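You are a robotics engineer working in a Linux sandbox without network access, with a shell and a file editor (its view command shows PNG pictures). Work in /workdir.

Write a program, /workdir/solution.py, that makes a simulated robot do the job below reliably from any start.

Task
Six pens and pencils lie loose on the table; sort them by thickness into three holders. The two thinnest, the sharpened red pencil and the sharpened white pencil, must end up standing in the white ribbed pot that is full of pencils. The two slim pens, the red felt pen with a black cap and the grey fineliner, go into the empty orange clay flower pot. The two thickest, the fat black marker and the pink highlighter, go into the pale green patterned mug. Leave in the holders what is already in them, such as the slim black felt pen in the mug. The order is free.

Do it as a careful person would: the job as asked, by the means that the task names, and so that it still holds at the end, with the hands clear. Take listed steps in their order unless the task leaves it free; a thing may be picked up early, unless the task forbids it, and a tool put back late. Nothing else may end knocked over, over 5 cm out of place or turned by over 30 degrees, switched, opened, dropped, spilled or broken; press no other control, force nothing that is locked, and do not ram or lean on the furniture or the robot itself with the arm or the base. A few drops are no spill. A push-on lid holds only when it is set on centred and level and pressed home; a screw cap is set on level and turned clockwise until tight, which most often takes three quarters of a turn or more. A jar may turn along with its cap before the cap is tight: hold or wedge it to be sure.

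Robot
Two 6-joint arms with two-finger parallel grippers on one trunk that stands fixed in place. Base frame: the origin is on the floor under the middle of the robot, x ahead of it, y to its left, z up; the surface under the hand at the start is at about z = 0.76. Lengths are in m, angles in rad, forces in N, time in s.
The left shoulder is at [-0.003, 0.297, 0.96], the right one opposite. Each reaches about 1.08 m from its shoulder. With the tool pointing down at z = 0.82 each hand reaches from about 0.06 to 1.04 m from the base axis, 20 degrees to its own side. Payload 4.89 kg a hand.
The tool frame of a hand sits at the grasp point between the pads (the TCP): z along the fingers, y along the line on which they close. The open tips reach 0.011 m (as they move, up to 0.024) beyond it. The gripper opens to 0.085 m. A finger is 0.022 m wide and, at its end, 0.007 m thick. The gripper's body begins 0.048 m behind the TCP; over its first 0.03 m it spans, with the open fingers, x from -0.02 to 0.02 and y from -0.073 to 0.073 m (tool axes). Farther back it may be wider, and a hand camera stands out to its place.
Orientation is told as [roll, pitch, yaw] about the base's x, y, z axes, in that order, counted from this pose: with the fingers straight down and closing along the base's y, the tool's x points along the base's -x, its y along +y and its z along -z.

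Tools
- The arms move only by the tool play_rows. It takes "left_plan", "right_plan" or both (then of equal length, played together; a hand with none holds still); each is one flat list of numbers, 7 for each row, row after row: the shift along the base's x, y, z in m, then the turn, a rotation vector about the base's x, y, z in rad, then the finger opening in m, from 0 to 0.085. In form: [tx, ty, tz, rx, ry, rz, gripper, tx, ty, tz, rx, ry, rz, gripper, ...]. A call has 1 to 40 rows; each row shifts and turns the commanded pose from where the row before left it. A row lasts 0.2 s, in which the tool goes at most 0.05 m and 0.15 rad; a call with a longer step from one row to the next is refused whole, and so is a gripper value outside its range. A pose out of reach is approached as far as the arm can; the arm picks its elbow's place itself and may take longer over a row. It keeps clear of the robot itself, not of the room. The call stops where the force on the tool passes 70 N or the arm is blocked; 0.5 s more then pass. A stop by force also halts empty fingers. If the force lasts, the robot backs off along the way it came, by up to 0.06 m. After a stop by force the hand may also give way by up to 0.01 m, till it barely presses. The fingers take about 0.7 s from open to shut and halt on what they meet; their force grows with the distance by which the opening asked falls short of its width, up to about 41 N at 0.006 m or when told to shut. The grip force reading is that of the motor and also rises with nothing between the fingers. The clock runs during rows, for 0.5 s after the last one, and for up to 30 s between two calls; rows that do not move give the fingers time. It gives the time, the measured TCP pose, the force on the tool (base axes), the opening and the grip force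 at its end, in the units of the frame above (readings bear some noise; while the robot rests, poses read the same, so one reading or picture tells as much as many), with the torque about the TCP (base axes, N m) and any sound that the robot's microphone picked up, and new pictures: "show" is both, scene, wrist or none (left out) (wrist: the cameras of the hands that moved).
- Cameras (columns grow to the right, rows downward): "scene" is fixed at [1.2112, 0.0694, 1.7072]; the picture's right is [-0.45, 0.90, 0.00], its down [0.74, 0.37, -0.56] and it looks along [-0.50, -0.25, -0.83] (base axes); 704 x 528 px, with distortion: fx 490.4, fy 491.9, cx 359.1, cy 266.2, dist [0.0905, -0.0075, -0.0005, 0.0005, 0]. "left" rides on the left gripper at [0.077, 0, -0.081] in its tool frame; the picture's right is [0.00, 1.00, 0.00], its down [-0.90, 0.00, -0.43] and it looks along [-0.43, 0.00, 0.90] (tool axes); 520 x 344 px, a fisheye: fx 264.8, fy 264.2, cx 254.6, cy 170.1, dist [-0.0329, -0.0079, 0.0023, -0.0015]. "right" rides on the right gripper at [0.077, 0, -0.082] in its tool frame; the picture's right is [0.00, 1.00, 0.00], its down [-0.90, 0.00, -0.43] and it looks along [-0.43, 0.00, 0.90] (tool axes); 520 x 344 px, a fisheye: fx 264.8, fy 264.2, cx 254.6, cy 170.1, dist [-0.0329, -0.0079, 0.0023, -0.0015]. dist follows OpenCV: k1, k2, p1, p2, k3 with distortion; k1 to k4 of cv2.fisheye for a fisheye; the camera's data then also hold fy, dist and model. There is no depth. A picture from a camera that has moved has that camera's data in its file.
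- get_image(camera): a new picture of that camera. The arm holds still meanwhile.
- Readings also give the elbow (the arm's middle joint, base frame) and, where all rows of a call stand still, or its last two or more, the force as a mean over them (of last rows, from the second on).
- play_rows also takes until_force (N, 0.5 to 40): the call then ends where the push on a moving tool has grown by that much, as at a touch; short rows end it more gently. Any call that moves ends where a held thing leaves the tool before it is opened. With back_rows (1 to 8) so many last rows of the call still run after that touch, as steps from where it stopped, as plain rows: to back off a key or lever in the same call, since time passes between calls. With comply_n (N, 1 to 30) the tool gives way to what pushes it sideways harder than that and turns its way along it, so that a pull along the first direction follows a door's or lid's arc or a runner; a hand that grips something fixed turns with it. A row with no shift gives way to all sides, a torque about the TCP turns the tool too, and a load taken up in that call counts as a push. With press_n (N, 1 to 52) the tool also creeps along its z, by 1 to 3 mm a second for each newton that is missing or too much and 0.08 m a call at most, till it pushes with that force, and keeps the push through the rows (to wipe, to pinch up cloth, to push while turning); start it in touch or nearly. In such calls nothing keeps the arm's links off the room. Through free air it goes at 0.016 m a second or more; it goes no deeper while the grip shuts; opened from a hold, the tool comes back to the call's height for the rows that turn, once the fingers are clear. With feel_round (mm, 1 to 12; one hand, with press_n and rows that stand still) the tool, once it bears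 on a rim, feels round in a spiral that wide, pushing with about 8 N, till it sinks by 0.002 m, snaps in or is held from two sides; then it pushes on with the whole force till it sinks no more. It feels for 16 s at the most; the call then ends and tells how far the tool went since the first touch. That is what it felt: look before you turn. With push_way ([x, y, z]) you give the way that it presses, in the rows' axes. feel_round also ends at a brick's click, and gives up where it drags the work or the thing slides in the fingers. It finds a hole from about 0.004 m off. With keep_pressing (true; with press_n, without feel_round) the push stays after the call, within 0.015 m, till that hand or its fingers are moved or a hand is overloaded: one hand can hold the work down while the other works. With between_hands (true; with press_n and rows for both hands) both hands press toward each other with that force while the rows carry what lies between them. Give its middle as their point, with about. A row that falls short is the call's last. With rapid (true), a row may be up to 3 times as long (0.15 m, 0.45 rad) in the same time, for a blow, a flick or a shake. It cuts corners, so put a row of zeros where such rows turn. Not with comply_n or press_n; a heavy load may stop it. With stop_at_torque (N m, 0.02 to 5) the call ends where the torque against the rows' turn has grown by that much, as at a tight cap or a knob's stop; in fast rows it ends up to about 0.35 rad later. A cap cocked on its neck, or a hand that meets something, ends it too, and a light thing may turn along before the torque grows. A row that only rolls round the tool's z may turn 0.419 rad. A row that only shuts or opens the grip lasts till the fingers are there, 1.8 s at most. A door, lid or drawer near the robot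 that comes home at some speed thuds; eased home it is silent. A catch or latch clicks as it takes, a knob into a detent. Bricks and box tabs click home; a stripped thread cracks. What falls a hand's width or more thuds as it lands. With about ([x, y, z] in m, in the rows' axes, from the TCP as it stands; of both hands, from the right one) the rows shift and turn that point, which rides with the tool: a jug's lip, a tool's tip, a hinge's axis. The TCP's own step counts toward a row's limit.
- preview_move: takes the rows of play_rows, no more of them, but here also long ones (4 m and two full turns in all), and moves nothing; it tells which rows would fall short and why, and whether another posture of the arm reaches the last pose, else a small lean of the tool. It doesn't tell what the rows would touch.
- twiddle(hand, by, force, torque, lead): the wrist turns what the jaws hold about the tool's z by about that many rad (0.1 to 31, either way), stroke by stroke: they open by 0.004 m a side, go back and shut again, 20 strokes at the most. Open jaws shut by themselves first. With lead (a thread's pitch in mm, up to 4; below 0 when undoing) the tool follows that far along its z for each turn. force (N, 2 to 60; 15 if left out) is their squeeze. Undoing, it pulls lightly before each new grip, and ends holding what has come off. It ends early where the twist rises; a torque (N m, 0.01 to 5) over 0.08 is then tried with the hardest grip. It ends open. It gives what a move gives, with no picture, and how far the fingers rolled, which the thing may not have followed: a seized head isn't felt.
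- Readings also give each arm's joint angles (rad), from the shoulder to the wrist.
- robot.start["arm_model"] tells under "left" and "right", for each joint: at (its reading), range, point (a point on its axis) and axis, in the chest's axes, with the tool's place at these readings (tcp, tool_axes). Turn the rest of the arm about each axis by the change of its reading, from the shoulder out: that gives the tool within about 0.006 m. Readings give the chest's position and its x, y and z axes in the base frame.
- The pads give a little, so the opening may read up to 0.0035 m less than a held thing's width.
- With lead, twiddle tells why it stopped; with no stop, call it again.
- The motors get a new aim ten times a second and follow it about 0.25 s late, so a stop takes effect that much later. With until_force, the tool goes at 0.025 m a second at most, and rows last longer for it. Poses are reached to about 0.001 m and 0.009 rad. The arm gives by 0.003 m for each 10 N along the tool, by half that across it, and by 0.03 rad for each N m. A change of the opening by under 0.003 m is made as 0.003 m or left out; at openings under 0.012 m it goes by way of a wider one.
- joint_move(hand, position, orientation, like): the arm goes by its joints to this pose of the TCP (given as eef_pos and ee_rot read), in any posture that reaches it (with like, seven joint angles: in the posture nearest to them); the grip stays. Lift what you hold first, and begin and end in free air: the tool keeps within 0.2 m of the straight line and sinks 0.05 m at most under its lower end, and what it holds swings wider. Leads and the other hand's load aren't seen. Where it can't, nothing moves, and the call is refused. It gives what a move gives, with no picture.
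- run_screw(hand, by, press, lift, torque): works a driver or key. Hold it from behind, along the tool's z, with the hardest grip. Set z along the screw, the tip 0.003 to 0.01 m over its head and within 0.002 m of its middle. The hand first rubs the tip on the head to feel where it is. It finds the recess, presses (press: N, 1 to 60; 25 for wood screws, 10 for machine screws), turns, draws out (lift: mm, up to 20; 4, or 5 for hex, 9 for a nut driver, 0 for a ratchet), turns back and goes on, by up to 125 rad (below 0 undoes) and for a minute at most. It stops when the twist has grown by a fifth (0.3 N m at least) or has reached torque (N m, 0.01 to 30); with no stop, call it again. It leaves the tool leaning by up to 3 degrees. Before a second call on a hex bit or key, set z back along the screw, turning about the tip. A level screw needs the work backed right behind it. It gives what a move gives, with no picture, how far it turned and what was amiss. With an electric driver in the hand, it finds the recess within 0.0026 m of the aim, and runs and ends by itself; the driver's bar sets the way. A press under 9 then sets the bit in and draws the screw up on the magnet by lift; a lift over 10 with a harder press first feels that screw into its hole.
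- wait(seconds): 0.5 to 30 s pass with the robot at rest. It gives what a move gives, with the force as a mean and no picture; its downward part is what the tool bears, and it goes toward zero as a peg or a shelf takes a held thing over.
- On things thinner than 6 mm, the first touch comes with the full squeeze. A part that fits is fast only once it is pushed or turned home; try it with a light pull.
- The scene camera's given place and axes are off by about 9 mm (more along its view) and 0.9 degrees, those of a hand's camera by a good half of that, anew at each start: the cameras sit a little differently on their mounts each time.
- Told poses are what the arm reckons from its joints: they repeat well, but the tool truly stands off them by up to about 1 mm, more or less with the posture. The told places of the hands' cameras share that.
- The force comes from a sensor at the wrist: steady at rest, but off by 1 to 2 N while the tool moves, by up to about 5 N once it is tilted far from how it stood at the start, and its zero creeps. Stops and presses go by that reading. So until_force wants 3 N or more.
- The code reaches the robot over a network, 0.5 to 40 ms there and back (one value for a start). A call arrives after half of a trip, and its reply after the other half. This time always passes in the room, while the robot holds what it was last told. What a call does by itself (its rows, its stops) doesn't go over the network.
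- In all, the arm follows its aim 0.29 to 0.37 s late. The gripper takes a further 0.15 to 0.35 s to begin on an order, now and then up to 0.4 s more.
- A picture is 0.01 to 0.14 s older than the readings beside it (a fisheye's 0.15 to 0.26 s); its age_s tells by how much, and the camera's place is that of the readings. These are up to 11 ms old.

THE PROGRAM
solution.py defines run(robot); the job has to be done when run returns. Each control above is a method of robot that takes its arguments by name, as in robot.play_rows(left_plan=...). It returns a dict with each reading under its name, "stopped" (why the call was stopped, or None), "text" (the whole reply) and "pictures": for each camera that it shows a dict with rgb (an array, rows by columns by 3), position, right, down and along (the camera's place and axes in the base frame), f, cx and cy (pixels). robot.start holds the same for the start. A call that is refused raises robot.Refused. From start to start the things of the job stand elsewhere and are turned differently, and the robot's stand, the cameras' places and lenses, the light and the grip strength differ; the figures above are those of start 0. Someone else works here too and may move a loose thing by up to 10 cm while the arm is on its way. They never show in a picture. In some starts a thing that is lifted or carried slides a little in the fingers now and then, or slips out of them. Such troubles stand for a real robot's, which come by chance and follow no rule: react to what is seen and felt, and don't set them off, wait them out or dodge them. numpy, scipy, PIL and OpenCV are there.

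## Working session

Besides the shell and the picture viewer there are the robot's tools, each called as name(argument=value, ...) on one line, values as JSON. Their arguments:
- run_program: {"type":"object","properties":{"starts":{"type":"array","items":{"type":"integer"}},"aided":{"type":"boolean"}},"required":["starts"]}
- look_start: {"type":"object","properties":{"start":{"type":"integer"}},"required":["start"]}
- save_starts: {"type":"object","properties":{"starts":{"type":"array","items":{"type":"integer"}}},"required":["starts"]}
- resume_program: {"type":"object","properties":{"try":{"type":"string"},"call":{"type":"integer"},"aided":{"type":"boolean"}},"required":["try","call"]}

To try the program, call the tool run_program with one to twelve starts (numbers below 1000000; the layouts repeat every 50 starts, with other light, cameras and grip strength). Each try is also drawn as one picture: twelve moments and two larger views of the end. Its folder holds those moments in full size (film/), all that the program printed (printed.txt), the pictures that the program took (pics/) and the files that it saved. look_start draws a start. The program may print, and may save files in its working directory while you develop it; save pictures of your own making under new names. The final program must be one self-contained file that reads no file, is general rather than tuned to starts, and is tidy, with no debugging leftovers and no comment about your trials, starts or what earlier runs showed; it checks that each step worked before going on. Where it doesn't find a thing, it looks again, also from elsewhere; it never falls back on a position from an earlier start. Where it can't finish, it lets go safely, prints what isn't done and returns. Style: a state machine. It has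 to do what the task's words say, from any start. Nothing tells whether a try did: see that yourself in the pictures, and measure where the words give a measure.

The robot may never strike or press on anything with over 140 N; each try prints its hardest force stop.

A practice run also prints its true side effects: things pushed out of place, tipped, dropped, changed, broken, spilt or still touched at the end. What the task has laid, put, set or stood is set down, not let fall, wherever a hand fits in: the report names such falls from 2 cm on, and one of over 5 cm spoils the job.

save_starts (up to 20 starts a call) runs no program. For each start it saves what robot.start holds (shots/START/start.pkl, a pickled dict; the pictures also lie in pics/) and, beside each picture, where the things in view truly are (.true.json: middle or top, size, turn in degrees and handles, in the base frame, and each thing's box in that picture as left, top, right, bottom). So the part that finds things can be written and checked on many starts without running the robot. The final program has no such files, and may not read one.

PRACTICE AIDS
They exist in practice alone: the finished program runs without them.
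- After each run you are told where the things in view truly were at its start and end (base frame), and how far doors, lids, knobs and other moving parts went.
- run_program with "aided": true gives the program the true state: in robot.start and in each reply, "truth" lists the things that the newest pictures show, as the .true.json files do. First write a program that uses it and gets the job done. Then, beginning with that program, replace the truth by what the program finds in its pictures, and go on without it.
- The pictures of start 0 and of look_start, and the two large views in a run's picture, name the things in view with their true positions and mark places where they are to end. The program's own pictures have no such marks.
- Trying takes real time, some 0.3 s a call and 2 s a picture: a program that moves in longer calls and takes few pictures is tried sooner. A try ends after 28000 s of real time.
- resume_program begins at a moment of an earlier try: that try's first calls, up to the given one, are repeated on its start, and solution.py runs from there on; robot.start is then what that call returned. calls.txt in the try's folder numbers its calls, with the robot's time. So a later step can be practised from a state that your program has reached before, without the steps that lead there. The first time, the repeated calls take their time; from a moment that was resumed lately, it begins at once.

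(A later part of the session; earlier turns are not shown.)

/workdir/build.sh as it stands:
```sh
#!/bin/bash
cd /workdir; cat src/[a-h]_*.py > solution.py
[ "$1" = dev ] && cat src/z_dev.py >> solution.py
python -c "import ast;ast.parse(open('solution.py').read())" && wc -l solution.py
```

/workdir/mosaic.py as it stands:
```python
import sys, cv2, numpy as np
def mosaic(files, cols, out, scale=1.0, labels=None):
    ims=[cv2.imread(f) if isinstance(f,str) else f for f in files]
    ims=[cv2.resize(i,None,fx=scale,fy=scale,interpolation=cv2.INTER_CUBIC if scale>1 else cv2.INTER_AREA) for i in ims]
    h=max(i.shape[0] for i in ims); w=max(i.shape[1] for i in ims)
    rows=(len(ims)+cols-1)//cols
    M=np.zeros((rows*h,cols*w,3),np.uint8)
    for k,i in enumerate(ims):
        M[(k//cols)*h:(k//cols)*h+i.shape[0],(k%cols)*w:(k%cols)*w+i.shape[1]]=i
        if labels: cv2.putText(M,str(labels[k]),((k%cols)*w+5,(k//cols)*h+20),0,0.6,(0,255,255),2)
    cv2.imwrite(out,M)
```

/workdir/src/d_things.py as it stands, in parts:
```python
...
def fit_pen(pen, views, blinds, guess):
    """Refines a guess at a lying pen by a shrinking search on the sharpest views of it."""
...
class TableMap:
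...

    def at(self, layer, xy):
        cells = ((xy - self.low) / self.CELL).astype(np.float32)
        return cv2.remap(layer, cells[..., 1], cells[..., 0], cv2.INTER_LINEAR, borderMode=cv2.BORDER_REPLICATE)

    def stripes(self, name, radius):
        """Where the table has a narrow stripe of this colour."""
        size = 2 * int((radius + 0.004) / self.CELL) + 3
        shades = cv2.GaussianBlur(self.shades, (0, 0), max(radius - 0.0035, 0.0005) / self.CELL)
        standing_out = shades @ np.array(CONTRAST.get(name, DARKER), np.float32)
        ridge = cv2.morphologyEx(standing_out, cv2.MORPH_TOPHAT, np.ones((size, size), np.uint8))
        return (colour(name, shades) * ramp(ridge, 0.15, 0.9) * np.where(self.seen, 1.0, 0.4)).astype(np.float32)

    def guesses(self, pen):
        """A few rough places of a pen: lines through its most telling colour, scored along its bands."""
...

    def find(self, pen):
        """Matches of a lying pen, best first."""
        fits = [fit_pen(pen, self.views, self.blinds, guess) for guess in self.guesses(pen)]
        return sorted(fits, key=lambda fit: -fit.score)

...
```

```bash
cd /workdir; cat src/e_contents.py src/f_plans.py src/z_dev.py
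```

```text
# ---------------------------------------------------------------------------------- inside a holder

def clutter(view, holder):
    """How far each pixel shows a pen or an edge, not the plain table or the holder's plain wall."""
    light, red, blue = np.moveaxis(view.shades, -1, 0)
    plain = ramp(light, -2.0, -1.65) * ramp(np.abs(red + 0.05), 0.26, 0.16) * ramp(np.abs(blue - 0.02), 0.2, 0.12)
    if holder is CLAY_POT:
        plain = np.maximum(plain, colour("clay", view.shades))
    slope = np.linalg.norm([ndimage.gaussian_gradient_magnitude(shade, 1.2) for shade in (light, red, blue)], axis=0)
    edges = cv2.morphologyEx(ramp(slope, 0.035, 0.07).astype(np.float32), cv2.MORPH_CLOSE,
                             cv2.getStructuringElement(cv2.MORPH_ELLIPSE, (9, 9)))
    return np.maximum(cv2.erode(edges, np.ones((3, 3), np.uint8)), 1 - plain).astype(np.float32)


class Contents:
    """What stands in a holder, as cells that look filled from all sides. Points count from its foot."""
    CELL = 0.0025
    SPAN, HEIGHT = 0.11, 0.21

    def __init__(self, holder, xy, views):
        across = np.arange(-self.SPAN, self.SPAN, self.CELL)
        self.cells = np.stack(np.meshgrid(across, across, np.arange(0, self.HEIGHT, self.CELL), indexing="ij"), -1)
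        radius, height = np.hypot(self.cells[..., 0], self.cells[..., 1]), self.cells[..., 2]
        possible = (radius < holder.room(height) + np.maximum(height - holder.rim, 0)) & (height < holder.top)
        possible &= radius < holder.outline[-1][0]
        points = self.cells[possible] + on_table(xy)
        total, count = 0.0, 0
        for view in views:
            visible = view.sees(points) & holder.shows(xy, points, view.origin)
            total = total + visible * np.log(0.02 + 0.98 * view.sample(clutter(view, holder), points))
            count = count + visible
        self.filled = np.zeros(possible.shape)
        self.filled[possible] = np.where(count > 0, np.exp(1.2 * total / np.maximum(count, 1)), 0.2)
        self.digest()

    def digest(self):
        self.crowding = ndimage.gaussian_filter(self.filled, 0.004 / self.CELL)
        solid = ndimage.gaussian_filter(self.filled, 0.8) > 0.5
        self.distance = ndimage.distance_transform_edt(~solid, self.CELL) if solid.any() else 1 + self.filled

    def felt_at(self, point):
        """Notes that a pen's tip met something here."""
        self.filled += 5.0 * (np.linalg.norm(self.cells - point, axis=-1) < 0.007)
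        self.digest()

    def at(self, layer, points):
        cells = (points + [self.SPAN, self.SPAN, 0.0]) / self.CELL
        return ndimage.map_coordinates(layer, np.moveaxis(cells, -1, 0), order=1, mode="nearest")


# ---------------------------------------------------------------------------------- grips and plans

TIP_GAP = 0.001             # between the fingertips' lowest corner and the table, once they are shut
GRIP_ANGLES = {45: 0.0, 38: 0.15, 55: 0.15, 65: 0.4, 32: 0.5}      # degrees, and how much each is disliked


def shortfall(gap, wanted):
    return np.maximum(1 - gap / wanted, 0.0) ** 2


@dataclass(frozen=True)
class Grip:
    """How a pen sits in the fingers: its angle from the tool's z, and its length from pinch to tip."""
    pen: Pen
    angle: float
    reach: float

    def point(self, past_pinch):
        """Points on the pen's axis, in the tool frame."""
        sin, cos = np.sin(self.angle), np.cos(self.angle)
        pinch = FINGERTIP_CORNER + (self.pen.radius - TIP_GAP) * np.array([cos, 0.0, -sin])
        return pinch + np.multiply.outer(past_pinch, [sin, 0.0, cos])

    @property
    def tip(self):
        return self.point(self.reach)

    @property
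    def balls(self):
        centres = self.point(np.linspace(self.reach - self.pen.length, self.reach, 24))
        return np.c_[centres, np.full(len(centres), self.pen.radius)]

    def pose(self, tip, toward_tip, hand_side):
        """The tool's pose that puts the tip at a point, with the hand on one side of the pen."""
        sin, cos = np.sin(self.angle), np.cos(self.angle)
        x, z = sin * toward_tip + cos * hand_side, cos * toward_tip - sin * hand_side
        axes = np.stack([x, np.cross(z, x), z], -1)
        return Pose(tip - axes @ self.tip, axes)


@dataclass
class Pick:
    """A way to take a lying pen: by which end (0 or 1), with the hand turned off its axis by skew."""
    grip: Grip
    end: int
    skew: float

    @property
    def opening(self):
        return 2 * self.grip.pen.radius + 0.018

    def pose(self, lying):
        pen, azimuth = self.grip.pen, lying.azimuth + (1 - self.end) * np.pi
        pinch = on_table(lying.xy, pen.radius) + (pen.length / 2 - self.grip.reach) * heading(azimuth)
        toward_tip = heading(azimuth + self.skew)
        return self.grip.pose(pinch + self.grip.reach * toward_tip, toward_tip, UP)


LOOK_HEIGHT = 0.11


def plan_picks(body, hand, pen, lying, table, columns):
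    """The ways in which this hand can take the pen, as (cost, pick), best first."""
    free, picks = table.free_space(pen, lying), []
    for (degrees, dislike), end, skew in product(GRIP_ANGLES.items(), (0, 1), (0.0, -0.14, 0.14)):
        pick = Pick(Grip(pen, np.radians(degrees), pen.length - pen.tails[end]), end, skew)
        poses = pick.pose(lying).shifted(np.array([[0.0], [0.05], [LOOK_HEIGHT]]) * UP)
        gap = body.clearance(hand, poses, columns, pick.opening, table=False).min()
        centres, radii, slack = body.balls(hand, poses, pick.opening)
        lowest = centres[0, :, 2] - radii - TABLE_Z
        aside = table.at(free, centres[:1, :, :2])[0] - radii
        litter = (shortfall(np.maximum(aside, 0), 0.01) * ramp(lowest, 0.06, 0.0)).max()
        if gap > 0.004 and slack.min() > 0.04 and lowest[radii > 0.03].min() > 0.03:
            cost = dislike + 0.1 * end + 2 * abs(skew) + 3 * litter + 2 * shortfall(gap, 0.04)
            picks.append((cost + shortfall(slack.min(), 0.15), pick))
    return sorted(picks, key=lambda entry: entry[0])


@dataclass
class Berth:
    """Where a pen is to stand: the tool's pose with the tip on the floor, and the pen's upward axis."""
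    pose: Pose
    up: np.ndarray
    depth: float            # from where the tip is clear of everything in the holder to the floor
    cost: float

    def raised(self, by):
        return self.pose.shifted(by * self.up)


def release_opening(pen):
    return 2 * pen.radius + 0.008


def free_lines(pen, contents):
    """The lines down to a holder's floor that keep the pen best clear: their feet, axes and costs."""
    holder = pen.holder
    across = np.arange(-0.032, 0.033, 0.004)
    feet = grid(across, across).reshape(-1, 2)
    feet = np.c_[feet, np.full(len(feet), FLOOR_HEIGHT)]
    leans = grid(np.radians(np.arange(0, 360, 20.0)), np.radians([4.0, 9.0, 14.0, 19.0, 24.0])).reshape(-1, 2)
    feet, leans = np.repeat(feet, len(leans), 0), np.tile(leans, (len(feet), 1))
    ups = leaning(*leans.T)
    at_rim = feet + ups * (holder.rim - FLOOR_HEIGHT) / ups[:, 2:]
    foot_gap, rim_gap = (holder.room(p[:, 2]) - np.hypot(p[:, 0], p[:, 1]) - pen.radius for p in (feet, at_rim))
    fits = (foot_gap > 0.002) & (rim_gap > 0.005)
    feet, ups, at_rim, foot_gap, rim_gap = (a[fits] for a in (feet, ups, at_rim, foot_gap, rim_gap))
    line = feet[:, None] + np.arange(0.004, 0.2, 0.005)[:, None] * ups[:, None]
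    flank = unit(np.cross(ups, UP))
    crowding = np.max([contents.at(contents.crowding, line + pen.radius * side[:, None]).sum(1)
                       for side in (flank, -flank, np.cross(ups, flank), np.cross(flank, ups))], 0)
    ahead = dot(at_rim, unit(ups * [1, 1, 0]))
    topple = np.sqrt(ahead ** 2 + holder.inner ** 2 - dot(at_rim[:, :2], at_rim[:, :2])) - ahead - pen.radius
    cost = 0.5 * crowding + shortfall(foot_gap, 0.008) + 2 * shortfall(rim_gap, 0.013) + 10 * topple
    best = np.argsort(cost)[:min(np.sum(cost < cost.min() + 3.0), 2500)]
    return feet[best], ups[best], cost[best]


def plan_berths(body, hand, grip, xy, contents, lines, columns):
    """The ways in which this hand can stand the gripped pen on one of the lines, best first."""
    holder, opening = grip.pen.holder, release_opening(grip.pen)
    sides = heading(np.radians(np.arange(0, 360, 15.0)))
    feet, ups, cost = (np.repeat(part, len(sides), 0) for part in lines)
    sides = np.tile(sides, (len(lines[0]), 1))
    poses = grip.pose(on_table(xy) + feet, -ups, unit(sides - dot(sides, ups)[:, None] * ups))
    fingers = hand_balls(opening)
    fingers = fingers[fingers[:, 2] > -0.04]
    offsets = poses.carry(fingers[:, :3]) - on_table(xy)
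    slack = body.arms[hand].solve(poses)[1]
    rough = cost + 3 * shortfall((holder.wall_gap(offsets) - fingers[:, 3]).min(1), 0.01) + 100 * (slack < 0.04)
    rough += shortfall((contents.at(contents.distance, offsets) - fingers[:, 3]).min(1), 0.008)
    short_list = np.argsort(rough)[:5000]
    poses, ups, cost, slack = (part[short_list] for part in (poses, ups, cost, slack))

    depths = (holder.top + 0.012 - FLOOR_HEIGHT) / ups[:, 2]
    centres, radii, _ = body.balls(hand, poses, opening, NO_LOAD)
    offsets = centres - on_table(xy)
    wall = (holder.wall_gap(offsets) - radii).min(1)
    gaps = contents.at(contents.distance, offsets) - radii
    touch = np.where(np.abs(offsets[..., :2]).max(-1) < contents.SPAN, gaps, 1.0).min(1)
    room = body.clearance(hand, poses, columns, opening, NO_LOAD)
    for share in (0.5, 1.0):
        raised = poses.shifted(share * depths[:, None] * ups)
        room = np.minimum(room, body.clearance(hand, raised, columns, opening, grip.balls))
        slack = np.minimum(slack, body.arms[hand].solve(raised)[1])
    cost = cost + 3 * shortfall(wall, 0.01) + shortfall(touch, 0.008) + 2 * shortfall(room, 0.035)
    cost = np.where((wall > 0.002) & (room > 0.008) & (slack > 0.04), cost + shortfall(slack, 0.2), np.inf)
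    return [Berth(poses[i], ups[i], depths[i], cost[i]) for i in np.argsort(cost)[:40] if cost[i] < np.inf]


def camera_poses(target, outward, distances, aim):
    """Poses, of all rolls, whose camera sees the target along a ray given in the tool frame."""
    def frames(rays, rolls):
        first = unit(np.cross(rays, [0.0, 1.0, 0.0]))
        side = np.cos(rolls)[..., None] * first + np.sin(rolls)[..., None] * np.cross(rays, first)
        return np.stack([side, np.cross(rays, side), rays], -1)

    index, rolls, distances = np.array(list(product(range(len(outward)), np.radians(np.arange(0, 360, 20.0)),
                                                    distances))).T
    outward = outward[index.astype(int)]
    axes = frames(-outward, rolls) @ frames(unit(aim), np.array(0.0)).T
    return Pose(target + outward * distances[:, None] - axes @ LENS, axes), outward, distances




# ======================================================================== development only
import pickle as _pickle, time as _time, traceback as _tb
_TRUE = {"pink highlighter": "highlighter", "black marker": "marker", "grey fineliner": "fineliner",
         "red felt pen": "felt pen", "white pencil": "pencil with a white lead", "red pencil": "pencil with a red lead"}
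class _Spy:
    def __init__(self, robot):
        self._r, self.start, self.Refused, self.n, self.calls, self.state = robot, robot.start, robot.Refused, 0, [], ''
    def __getattr__(self, name):
        f = getattr(self._r, name)
        def call(**k):
            self.n += 1
            r = f(**k)
            self.calls.append(dict(n=self.n, name=name, state=self.state, stopped=r.get('stopped'), truth=r.get('truth'),
                                   reading={a: b for a, b in r.items() if a.startswith(('left_', 'right_', 'clock'))},
                                   text=r['text'] if name != 'get_image' and ('sound' in r['text'] or 'thud' in r['text'] or r.get('stopped')) else None))
            return r
        return call
class _Dev(Job):
    def __init__(self, robot):
        Job.__init__(self, robot); self.log = []; self.lines = []; self.count = 0
    def say(self, text, loud=False):
        self.lines.append(f"[{self.robot.n}|{self.body.reading['clock']:.0f}s] {text}")
        if loud: print(self.lines[-1])
    def look(self):
        v = Job.look(self); P = self.body.pose(self.hand)
        self.log.append(dict(n=self.robot.n, state=self.robot.state, hand=self.hand, pen=self.pen and self.pen.name,
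            pic={k: x for k, x in v.picture.items() if k != 'rgb'}, width=v.opening, load=v.load, pose=(P.p, P.R),
            grip=self.grip and (self.grip.angle, self.grip.reach), stands={k.name: x for k, x in self.stands.items()},
            berth=self.berth and (self.berth.pose.p, self.berth.pose.R, self.berth.up), truth=self.robot.calls[-1]['truth']))
        return v
    def step(self, state):
        self.robot.state = state.__name__; t = _time.process_time(); self.count += 1
        if self.count > 200: print('DEV: too many states'); return None
        nxt = Job.step(self, state); extra = ''
        if state.__name__ == 'plan' and self.pick: extra = f"a{np.degrees(self.pick.grip.angle):.0f} end{self.pick.end} skew{self.pick.skew}"
        if state.__name__ == 'survey': extra = ' '.join(f"{p.name.split()[-1]}:{l.score:.2f}" for p, l in self.lying.items()) + ' ' + str({k.name: np.round(x, 3).tolist() for k, x in self.stands.items()})
        if state.__name__ == 'carry' and self.berth: extra = f"cost {self.berth.cost:.2f} up {np.round(self.berth.up, 2)}"
        if state.__name__ == 'lower': extra = f"short {(self.body.pose(self.hand).p - self.berth.pose.p) @ self.berth.up * 1e3:.1f} F {np.round(self.body.reading[self.hand + '_contact_force'], 1)}"
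        if state.__name__ in ('pinch', 'aim') and self.grip: extra = f"w {self.body.width(self.hand) * 1e3:.1f} a{np.degrees(self.grip.angle):.1f} reach {self.grip.reach * 1e3:.1f}"
        self.say(f"{state.__name__} {self.pen and self.pen.name} -> {nxt and nxt.__name__} ({_time.process_time() - t:.1f}s) {extra}")
        return nxt
def run(robot):
    spy = _Spy(robot); job = _Dev(spy)
    try:
        job.run()
    except Exception:
        print(_tb.format_exc()[-1500:])
    finally:
        open('trace.txt', 'w').write('\n'.join(job.lines) + '\n')
        _pickle.dump(dict(looks=job.log, calls=spy.calls, cams={h: (c.mount, c.tint) for h, c in job.cameras.items()}), open('dev.pkl', 'wb'))
        print('states', job.count, 'tries', [job.tries[p] for p in PENS])
```

```bash
cd /workdir; cat src/g_job.py; cat dev.py; cat t_x.py t_y.py; ls runs
```

```text
# ---------------------------------------------------------------------------------- the job

# Hand poses from which the table is surveyed: x, y, pitch and yaw (degrees), all at one height.
SURVEY_HEIGHT = 1.08
SURVEY = {"left": [(0.70, 0.20, 0, 20), (0.70, 0.48, 0, -20), (0.42, 0.22, 18, 0), (0.40, 0.52, 18, 0)],
          "right": [(0.72, -0.45, 0, 20), (0.74, -0.18, 0, -20), (0.42, -0.10, 18, 0), (0.40, -0.42, 18, 0)]}
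MAX_TRIES = 4
LIKELY, CERTAIN = 0.35, 0.7


def parking(hand):
    return Pose.of([0.35, 0.6 * SIDE[hand], 1.1], [0.0, 0.0, 0.0])


class Job:
    """The state machine: each state is a method that does one step, checks it and returns the next."""

    def __init__(self, robot):
        self.robot, self.body = robot, Body(robot)
        self.cameras = {}
        self.stands, self.contents = {}, {}
        self.lying, self.maps = {}, {}
        self.placed, self.tries = set(), Counter()
        self.hand = self.pen = self.pick = self.grip = self.berth = None

    def run(self):
        state = self.survey
        while state is not None:
            state = self.step(state)

    def step(self, state):
        try:
            return state()
        except (Blocked, self.robot.Refused) as trouble:
            print(f"{state.__name__}: {trouble}")
            return self.recover

    # ------------------------------------------------------------------------------ helpers

    def columns(self, but=None):
        return [(*xy, radius, TABLE_Z + height) for stand, xy in self.stands.items() if stand is not but
                for radius, height in stand.outline]

    def blinds(self):
        return [(*xy, stand.body[0], TABLE_Z + stand.body[1]) for stand, xy in self.stands.items()]

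    def view(self, picture, hand):
        return View(picture, self.body.width(hand), self.cameras.get(hand, Camera()), self.body.load[hand])

    def look(self):
        return self.view(self.robot.get_image(camera=self.hand)["pictures"][self.hand], self.hand)

    def go(self, pose):
        self.body.travel(self.hand, pose, self.columns())

    def shift(self, by, stride=0.03):
        self.body.move(self.hand, [self.body.pose(self.hand).shifted(by)], stride)

    def use(self, hand):
        """Makes this the working hand; the one that worked so far goes out of the way."""
        if self.hand not in (None, hand):
            self.go(parking(self.hand))
        self.hand = hand

    def holds_pen(self):
        return self.body.opening[self.hand] == 0 and abs(self.body.width(self.hand) - 2 * self.pen.radius) < 0.003

    def take_up(self, grip):
        self.grip = grip
        self.body.load[self.hand] = NO_LOAD if grip is None else grip.balls

    def views_round(self, holder):
        """Close views down into a holder, from several sides."""
        xy, arm = self.stands[holder], self.body.arms[self.hand]
        home = np.arctan2(*(arm.base[:2] - xy)[::-1])
        sides = grid(home + np.radians(np.arange(0, 360, 30.0)), np.radians([5.0, 13.0, 20.0, 28.0])).reshape(-1, 2)
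        aim = [-0.22, 0.0 if self.grip is None else 0.35, 1.0]
        poses, outward, distances = camera_poses(on_table(xy, 0.07), leaning(*sides.T), (0.25, 0.29, 0.34), aim)
        cramped = np.where(self.body.clearance(self.hand, poses, self.columns()) > 0.025, 0.0, np.inf)
        angles, views = arm.solve(poses)[0], []
        wanted = [(0, 20), (90, 18), (0, 3), (180, 18), (270, 18)] if holder is PENCIL_POT else \
            [(0, 20), (120, 16), (240, 16)]
        for azimuth, tilt in np.radians(wanted):
            motion = np.abs(angles - arm.solve(Pose.stack([self.body.pose(self.hand)]))[0]).sum(1)
            cost = cramped + np.linalg.norm(outward - leaning(home + azimuth, tilt), axis=1) + distances + 0.02 * motion
            for i in np.argsort(cost)[:6]:
                way = self.body.route(self.hand, poses[i], self.columns()) if cost[i] < np.inf else None
                if way is not None:
                    self.body.move(self.hand, way)
                    views.append(self.look())
                    break
        return views

    def examine(self, holder):
        """Measures where a holder stands and what is in it; gives the views, or None if it is not there."""
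        for _ in range(2):
            views = self.views_round(holder)
            expected = self.stands[holder]
            xy = find_stand(holder, views, self.stands, expected)
            if xy is None or rim_scores(holder, views, xy[None])[0] < 0.3:
                return None
            self.stands[holder] = xy
            if np.linalg.norm(xy - expected) < 0.025:
                self.contents[holder] = Contents(holder, xy, views)
                return views
        return None

    def find_near(self, views, xy):
        """Looks for the current pen round a point and notes where it lies; tells whether it is there."""
        table = TableMap(views, self.blinds(), xy - 0.22, xy + 0.22)
        matches = table.find(self.pen)
        if not matches or matches[0].score < CERTAIN:
            return False
        self.lying[self.pen], self.maps[self.pen] = matches[0], table
        return True

    def still_near(self, before):
        """Whether the current pen lies about where it did; one that looks alike both ways keeps its heading."""
        now = self.lying[self.pen]
        if len(self.pen.bands) == 1 and np.cos(now.azimuth - before.azimuth) < 0:
            now.azimuth += np.pi
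        return np.linalg.norm(now.xy - before.xy) < 0.012 and abs(wrap(now.azimuth - before.azimuth)) < 0.08

    # ------------------------------------------------------------------------------ states

    def survey(self):
        views = []
        for hand in sorted(SIDE, key=lambda h: h != (self.hand or "left")):
            self.use(hand)
            own = [] if hand in self.cameras else [View(self.robot.start["pictures"][hand], WIDE_OPEN, Camera())]
            for x, y, pitch, yaw in SURVEY[hand]:
                self.go(Pose.of([x, y, SURVEY_HEIGHT], np.radians([0, pitch, yaw])))
                own.append(self.look())
            if hand not in self.cameras:
                self.cameras[hand] = calibrate(own)
                own = [View(view.picture, view.opening, self.cameras[hand]) for view in own]
            views += own
        self.stands, self.contents = {}, {}
        for stand in (PLANT, CLAY_POT, PENCIL_POT, MUG):
            xy = find_stand(stand, views, self.stands)
            if xy is not None:
                self.stands[stand] = xy
        table, self.lying = TableMap(views, self.blinds()), {}
        for pen in PENS:
            matches = table.find(pen)
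            if matches and matches[0].score > (CERTAIN if pen in self.placed else LIKELY):
                self.lying[pen], self.maps[pen] = matches[0], table
        self.placed -= set(self.lying)
        return self.choose

    def choose(self):
        left = [pen for pen in PENS if pen not in self.placed and self.tries[pen] < MAX_TRIES]
        if not left:
            return self.finish
        self.pen = left[0]
        self.tries[self.pen] += 1
        if self.pen not in self.lying or self.pen.holder not in self.stands:
            return self.survey
        self.use("left" if self.stands[self.pen.holder][1] > 0.05 else "right")
        if self.pen.holder not in self.contents and self.examine(self.pen.holder) is None:
            return self.survey
        return self.plan

    def plan(self):
        pen, holder = self.pen, self.pen.holder
        lines, berths, best = free_lines(pen, self.contents[holder]), {}, (np.inf, None)
        for cost, pick in plan_picks(self.body, self.hand, pen, self.lying[pen], self.maps[pen], self.columns()):
            if cost + lines[2][0] > best[0]:
                break
            if pick.grip not in berths:
                berths[pick.grip] = plan_berths(self.body, self.hand, pick.grip, self.stands[holder],
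                                                self.contents[holder], lines, self.columns(but=holder))
            if berths[pick.grip] and cost + berths[pick.grip][0].cost < best[0]:
                best = (cost + berths[pick.grip][0].cost, pick)
        self.pick = best[1]
        if self.pick is None:
            raise Blocked(f"no way to take the {pen.name} to the {holder.name}")
        return self.approach

    def approach(self):
        self.body.opening[self.hand] = self.pick.opening
        before = self.lying[self.pen]
        self.go(self.pick.pose(before).shifted(LOOK_HEIGHT * UP))
        if not self.find_near([self.look()], before.xy):
            return self.survey
        if not self.still_near(before):
            return self.plan
        before = self.lying[self.pen]
        self.body.move(self.hand, [self.pick.pose(before).shifted(0.025 * UP)], 0.03)
        if not (self.find_near([self.look()], before.xy) and self.still_near(before)):
            self.shift(LOOK_HEIGHT * UP)
            return self.plan
        return self.pinch

    def pinch(self):
        grasp = self.pick.pose(self.lying[self.pen])
        self.body.move(self.hand, [grasp.shifted(0.02 * UP)])
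        short = self.body.feel(self.hand, grasp, -UP, 0.004)
        if short is None or short > 0.004:
            raise Blocked("the fingers did not find the table beside the pen")
        self.shift((TIP_GAP + 0.0007) * UP)
        self.body.set_fingers(self.hand, 0.0)
        if not self.holds_pen():
            raise Blocked(f"the fingers missed the {self.pen.name}")
        self.take_up(self.pick.grip)
        self.look()
        self.shift(0.06 * UP, 0.02)
        if not self.holds_pen():
            raise Blocked(f"the {self.pen.name} did not come along")
        self.look()
        del self.lying[self.pen]
        return self.carry

    def carry(self):
        holder = self.pen.holder
        lines = free_lines(self.pen, self.contents[holder])
        for berth in plan_berths(self.body, self.hand, self.grip, self.stands[holder], self.contents[holder], lines,
                                 self.columns(but=holder)):
            way = self.body.route(self.hand, berth.raised(berth.depth), self.columns())
            if way is not None:
                self.berth = berth
                self.body.move(self.hand, way, 0.035)
                return self.aim
        raise Blocked(f"no way into the {holder.name}")

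    def aim(self):
        self.look()
        return self.lower

    def lower(self):
        holder, berth = self.pen.holder, self.berth
        short = self.body.feel(self.hand, berth.pose, -berth.up, 0.012)
        if not self.holds_pen():
            raise Blocked(f"the {self.pen.name} left the fingers")
        self.look()
        if short is not None and short < 0.015:
            return self.release
        if short is not None:
            tip = self.body.pose(self.hand).carry(self.grip.tip[None])[0]
            self.contents[holder].felt_at(tip - on_table(self.stands[holder]))
        self.body.move(self.hand, [berth.raised(berth.depth)], 0.015)
        raise Blocked("the pen did not reach the holder's floor")

    def release(self):
        self.body.set_fingers(self.hand, release_opening(self.pen))
        self.take_up(None)
        self.body.move(self.hand, [self.berth.raised(0.04)], 0.008)
        self.body.move(self.hand, [self.berth.raised(self.berth.depth)], 0.03)
        return self.confirm

    def confirm(self):
        del self.contents[self.pen.holder]
        views = self.examine(self.pen.holder)
        if views is None:
            return self.survey
        if not self.find_near(views, self.stands[self.pen.holder]):
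            self.placed.add(self.pen)
        return self.choose

    def recover(self):
        if self.pen is not None and self.holds_pen():
            self.tries[self.pen] += 1
            if self.tries[self.pen] <= MAX_TRIES:
                return self.carry
            return self.finish
        self.take_up(None)
        self.body.set_fingers(self.hand, max(self.body.width(self.hand), 0.03))
        self.shift(0.1 * UP)
        return self.survey

    def finish(self):
        self.go(parking(self.hand))
        for pen in PENS:
            if pen not in self.placed:
                print(f"Not done: the {pen.name} is not in the {pen.holder.name}.")
        return None


def run(robot):
    Job(robot).run()
import pickle, glob, numpy as np, cv2, time, sys, types
np.set_printoptions(precision=4,suppress=True,linewidth=170)
def load(*parts):
    m=types.ModuleType('sol'); sys.modules['sol']=m
    src=''.join(open(f).read() for f in sorted(glob.glob('/workdir/src/[a-h]_*.py')))
    open('/tmp/sol.py','w').write(src)
    exec(compile(src,'/tmp/sol.py','exec'),m.__dict__); return m
S=load()
LOGS=sorted(glob.glob('/workdir/runs/00[67]_start*/log.pkl'),key=lambda f:int(f.split('start')[1].split('/')[0]))
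def getlog(f): return pickle.load(open(f,'rb'))
def num(f): return int(f.split('start')[1].split('/')[0])
from mosaic import mosaic
import os
MOUNTS=pickle.load(open('/workdir/cams.pkl','rb')) if os.path.exists('/workdir/cams.pkl') else {}
LEN={'pencil with a red lead':.176,'pencil with a white lead':.133,'highlighter':.094,'marker':.126,'fineliner':.12,'felt pen':.12}
def truepen(s,name):
    import json
    for c in ['scene','left','right']:
        for t in json.load(open(f'/workdir/shots/{s}/pics/000_{c}.true.json'))['things']:
            if t['name']==name and t['centre'][2]<0.78:
                if 'pencil' in name: a=S.heading(np.radians(t['yaw'])); c=np.array(t['centre'])
                else: a=S.heading(np.radians(t['yaw']+90)); c=np.array(t['centre'])-a*(LEN[name]-t['size'][2])/2
                return c,a
def trueholders(s):
    from truth import truth
    T=truth(s); t=T['mug with a seedling pattern']; st=np.array(T['round wooden stand']['centre'][:2])
    return {'mug':np.array(t['centre'][:2])-0.018*S.heading(np.radians(t['yaw']))[:2],'clay':np.array(T['new clay pot']['centre'][:2]),'pot':st+[-0.036,0.241],'plant':st}
def views(f,pred):
    return [S.View(e['pic'],e['width'],S.Camera(*MOUNTS[num(f),e['hand']])) for e in getlog(f) if e['hand']!='scene' and pred(e)]
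PEN={'pencil with a red lead':5,'pencil with a white lead':4,'highlighter':0,'marker':1,'fineliner':2,'felt pen':3}

def stands(s):
    H=trueholders(s); return {S.MUG:H['mug'],S.CLAY_POT:H['clay'],S.PENCIL_POT:H['pot'],S.PLANT:H['plant']}
def blinds(st): return [(*xy,k.body[0],.76+k.body[1]) for k,xy in st.items()]
def columns(st,but=None): return [(*xy,r,.76+h) for k,xy in st.items() if k is not but for r,h in k.outline]
class Fake:
    def __init__(self,s): self.start=pickle.load(open(f'/workdir/shots/{s}/start.pkl','rb'))
class Run:
    def __init__(self,d):
        self.d=d; D=pickle.load(open(d+'/dev.pkl','rb')); self.looks,self.calls,self.cams=D['looks'],D['calls'],D['cams']; self.s=int(d.split('start')[1])
        for e,f in zip(self.looks,[f for f in sorted(glob.glob(d+'/pics/*.png'),key=lambda f:int(os.path.basename(f).split('_')[0])) if '/000_' not in f]): e['file']=f
    def view(self,e,load=True):
        p=dict(e['pic']); p['rgb']=cv2.imread(e['file'])[...,::-1].copy()
        return S.View(p,e['width'],S.Camera(*self.cams[e['hand']]),e['load'] if load else ())
    def stands(self,e): return {k:e['stands'][k.name] for k in (S.PLANT,S.MUG,S.CLAY_POT,S.PENCIL_POT) if k.name in e['stands']}
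BYNAME={p.name:p for p in S.PENS}
def runs(pat): return [Run(d) for d in sorted(glob.glob('/workdir/runs/'+pat)) if os.path.exists(d+'/dev.pkl')]
def bgr(v): return np.ascontiguousarray(v.picture['rgb'][...,::-1])
from dev import *
ims=[];lab=[]
for R in runs('008*'):
    for e in [e for e in R.looks if e['state']=='approach' and e['pen']=='black marker'][:2]:
        v=R.view(e); c,a=truepen(R.s,'marker'); M=S.TableMap([v],blinds(R.stands(e)),c[:2]-.22,c[:2]+.22); pen=BYNAME[e['pen']]
        F=M.find(pen); print(R.s,[(round(f.score,2),np.round(f.xy-c[:2],3)) for f in F]); 
        print(np.round(v.sample(v.shades,c+np.linspace(-.06,.06,7)[:,None]*a),2).tolist()[::2])
        ims.append(bgr(v)); lab.append(R.s)
mosaic(ims,4,'v/x.png',0.9,lab)
from dev import *
ims=[]
for R in runs('008_start2*'):
    e=[e for e in R.looks if e['state']=='approach' and e['pen']=='black marker'][0]
    v=R.view(e); c,a=truepen(R.s,'marker'); M=S.TableMap([v],blinds(R.stands(e)),c[:2]-.22,c[:2]+.22); pen=BYNAME[e['pen']]
    ims.append(np.clip(np.exp(M.shades[...,[0,0,0]])*170,0,255).astype(np.uint8)); ims.append((M.stripes('black',pen.radius)[...,None]*[255,255,255]).astype(np.uint8)); ims.append((M.seen[...,None]*[255,255,255]).astype(np.uint8))
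    print([(round(g.score,2),np.round(g.xy-c[:2],3)) for g in M.guesses(pen)])
mosaic(ims,3,'v/x.png',2)
003_start0
004_start0
005_start0
006_start11
006_start4
007_start19
007_start2
007_start26
007_start29
007_start3
007_start33
007_start37
007_start7
008_start0
008_start2
008_start26
008_start4
```

```bash
cd /workdir; python - <<'E'
import re
p='src/d_things.py'; s=open(p).read()
s=s.replace('''    def at(self, layer, xy):
        cells = ((xy - self.low) / self.CELL).astype(np.float32)
        return cv2.remap(layer, cells[..., 1], cells[..., 0], cv2.INTER_LINEAR, borderMode=cv2.BORDER_REPLICATE)
''','''    def at(self, layer, xy, outside=0.0):
        cells = ((xy - self.low) / self.CELL).astype(np.float32)
        return cv2.remap(layer, cells[..., 1], cells[..., 0], cv2.INTER_LINEAR, borderValue=outside)
''')
s=s.replace('''        ridge = cv2.morphologyEx(standing_out, cv2.MORPH_TOPHAT, np.ones((size, size), np.uint8))
''','''        padded = np.pad(standing_out, size, mode="edge")
        ridge = cv2.morphologyEx(padded, cv2.MORPH_TOPHAT, np.ones((size, size), np.uint8))[size:-size, size:-size]
''')
s=s.replace('''    def find(self, pen):
        """Matches of a lying pen, best first."""
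        fits = [fit_pen(pen, self.views, self.blinds, guess) for guess in self.guesses(pen)]
''','''    def find(self, pen, hints=()):
        """Matches of a lying pen, best first."""
        fits = [fit_pen(pen, self.views, self.blinds, guess) for guess in [*hints, *self.guesses(pen)]]
''')
open(p,'w').write(s)
p='src/f_plans.py'; s=open(p).read()
s=s.replace("table.at(free, centres[:1, :, :2])[0]","table.at(free, centres[:1, :, :2], outside=1.0)[0]")
open(p,'w').write(s)
E
python t_x.py | grep -v '^\[\['; cat t_pen.py; cat runs/008_start0/trace.txt
```

```text
0 [(np.float64(1.01), array([-0.004, -0.003])), (np.float64(0.04), array([-0.071,  0.127])), (np.float64(0.03), array([-0.035, -0.22 ]))]
0 [(np.float64(1.02), array([-0.004, -0.002])), (np.float64(0.31), array([-0.069,  0.126])), (np.float64(0.19), array([ 0.123, -0.191])), (np.float64(0.03), array([-0.162,  0.148])), (np.float64(0.03), array([-0.037, -0.22 ]))]
2 [(np.float64(1.02), array([0.001, 0.   ])), (np.float64(0.04), array([-0.114, -0.236])), (np.float64(0.02), array([-0.073,  0.13 ]))]
2 [(np.float64(1.02), array([0.001, 0.001])), (np.float64(0.03), array([-0.114, -0.236])), (np.float64(0.02), array([-0.075,  0.13 ]))]
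26 [(np.float64(1.02), array([-0.002, -0.003])), (np.float64(0.03), array([-0.034, -0.22 ])), (np.float64(0.02), array([-0.087,  0.126]))]
4 [(np.float64(1.02), array([-0.002,  0.002])), (np.float64(0.03), array([-0.116, -0.236])), (np.float64(0.03), array([-0.125,  0.132]))]
4 [(np.float64(1.02), array([-0.002,  0.002])), (np.float64(0.04), array([-0.048, -0.188])), (np.float64(0.02), array([-0.129,  0.132]))]
from dev import *
import sys
for f in LOGS:
    s=num(f); H=trueholders(s)
    cols=blinds(stands(s))
    V=views(f,lambda e:e['tag'] in('start','survey'))
    t=time.time(); M=S.TableMap(V,cols)
    row=[];row2=[]
    for name,i in PEN.items():
        pen=S.PENS[i]; c,a=truepen(s,name)
        def rep(fits):
            good=[g for g in fits if np.linalg.norm(g.xy-c[:2])<0.03]; bad=[g.score for g in fits if np.linalg.norm(g.xy-c[:2])>=0.03]+[0]
            if not good: return f"MISS/{max(bad):.2f}"
            g=good[0]; d=g.xy-c[:2]; h=S.heading(g.azimuth)
            return f"{g.score:.2f}/{max(bad):.2f}[{d@a[:2]*1e3:.0f},{np.cross(a,np.r_[d,0])[2]*1e3:.1f},{np.degrees(np.arcsin(np.cross(a,h)[2])):.1f}]"
        row.append(rep(M.find(pen)))
        P=views(f,lambda e:e['tag']=='pre:'+name)
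        row2.append(rep(S.TableMap(P,cols,c[:2]-0.2,c[:2]+0.2).find(pen)) if P else 'none')
    print(s,f'{time.time()-t:.1f}s',' '.join(row)); print('    pre ',' '.join(row2))
[17|22s] survey None -> choose (4.5s) highlighter:0.99 marker:0.84 fineliner:0.97 pen:0.99 pencil:0.74 pencil:1.01 {'potted plant': [0.92, 0.0], 'clay pot': [0.828, -0.499], 'white ribbed pot': [0.901, 0.237], 'mug': [0.805, -0.217]}
[23|36s] choose pink highlighter -> plan (0.3s) 
[23|36s] plan pink highlighter -> approach (1.6s) a45 end0 skew0.0
[27|46s] approach pink highlighter -> pinch (0.1s) 
[34|54s] pinch pink highlighter -> carry (0.0s) w 15.7 a45.0 reach 83.0
[35|59s] carry pink highlighter -> aim (0.4s) cost 0.92 up [ 0.25 -0.21  0.95]
[36|59s] aim pink highlighter -> lower (0.0s) w 15.7 a45.0 reach 83.0
[39|68s] lower pink highlighter -> release (0.0s) short -0.4 F [ 1.1 -1.5  1.3]
[42|73s] release pink highlighter -> confirm (0.0s) 
[48|79s] confirm pink highlighter -> choose (0.3s) 
[48|79s] choose black marker -> plan (0.0s) 
[48|79s] plan black marker -> approach (1.0s) a45 end0 skew0.0
[52|87s] approach black marker -> pinch (0.2s) 
[59|95s] pinch black marker -> carry (0.0s) w 14.4 a45.0 reach 107.0
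[60|99s] carry black marker -> aim (0.3s) cost 5.57 up [ 0.05 -0.04  1.  ]
[61|99s] aim black marker -> lower (0.0s) w 14.4 a45.0 reach 107.0
[63|107s] lower black marker -> release (0.0s) short -3.2 F [ 1.2 -2.1  0.3]
[66|112s] release black marker -> confirm (0.0s) 
[72|119s] confirm black marker -> choose (0.3s) 
[78|127s] choose grey fineliner -> plan (0.4s) 
[78|127s] plan grey fineliner -> approach (1.4s) a45 end0 skew0.0
[82|135s] approach grey fineliner -> pinch (0.2s) 
[89|143s] pinch grey fineliner -> carry (0.0s) w 8.3 a45.0 reach 102.0
[90|149s] carry grey fineliner -> aim (0.5s) cost 1.06 up [ 0.12 -0.21  0.97]
[91|149s] aim grey fineliner -> lower (0.0s) w 8.3 a45.0 reach 102.0
[93|157s] lower grey fineliner -> release (0.0s) short -4.0 F [ 1.  -1.   1.1]
[96|162s] release grey fineliner -> confirm (0.0s) 
[102|169s] confirm grey fineliner -> choose (0.6s) 
[102|169s] choose red felt pen -> plan (0.0s) 
[102|169s] plan red felt pen -> approach (1.4s) a45 end0 skew0.0
[106|177s] approach red felt pen -> pinch (0.1s) 
[113|185s] pinch red felt pen -> carry (0.0s) w 9.0 a45.0 reach 103.0
[114|193s] carry red felt pen -> aim (0.4s) cost 4.18 up [-0.12 -0.1   0.99]
[115|193s] aim red felt pen -> lower (0.0s) w 9.0 a45.0 reach 103.0
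[117|200s] lower red felt pen -> release (0.0s) short -1.8 F [ 0.8 -0.1  0.7]
[120|206s] release red felt pen -> confirm (0.0s) 
[126|212s] confirm red felt pen -> choose (0.4s) 
[137|234s] choose white pencil -> plan (0.6s) 
[137|234s] plan white pencil -> approach (0.7s) a45 end0 skew0.0
[142|248s] approach white pencil -> pinch (0.1s) 
[149|256s] pinch white pencil -> carry (0.0s) w 6.7 a45.0 reach 109.0
[150|264s] carry white pencil -> aim (0.3s) cost 6.72 up [0.12 0.21 0.97]
[151|264s] aim white pencil -> lower (0.0s) w 6.7 a45.0 reach 109.0
[154|274s] lower white pencil -> release (0.0s) short -1.0 F [-1.6 -1.1  3.5]
[157|280s] release white pencil -> confirm (0.0s) 
[167|293s] confirm white pencil -> choose (0.6s) 
[167|293s] choose red pencil -> plan (0.0s) 
[167|293s] plan red pencil -> approach (0.6s) a45 end0 skew-0.14
[171|299s] approach red pencil -> pinch (0.1s) 
[178|308s] pinch red pencil -> carry (0.0s) w 7.7 a45.0 reach 144.0
[179|314s] carry red pencil -> aim (0.4s) cost 8.71 up [0.06 0.32 0.95]
[180|314s] aim red pencil -> lower (0.0s) w 7.7 a45.0 reach 144.0
[183|325s] lower red pencil -> release (0.0s) short -4.1 F [-2.5  0.   3.7]
[186|332s] release red pencil -> confirm (0.0s) 
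[196|345s] confirm red pencil -> choose (0.7s) 
[196|345s] choose red pencil -> finish (0.0s) 
[197|350s] finish red pencil -> None (0.0s) 
```

```bash
cd /workdir; sed -i 's/matches = table.find(self.pen)$/matches = table.find(self.pen, [self.lying[self.pen]] if self.pen in self.lying else [])/' src/g_job.py; ./build.sh dev
```

```text
1346 solution.py
```

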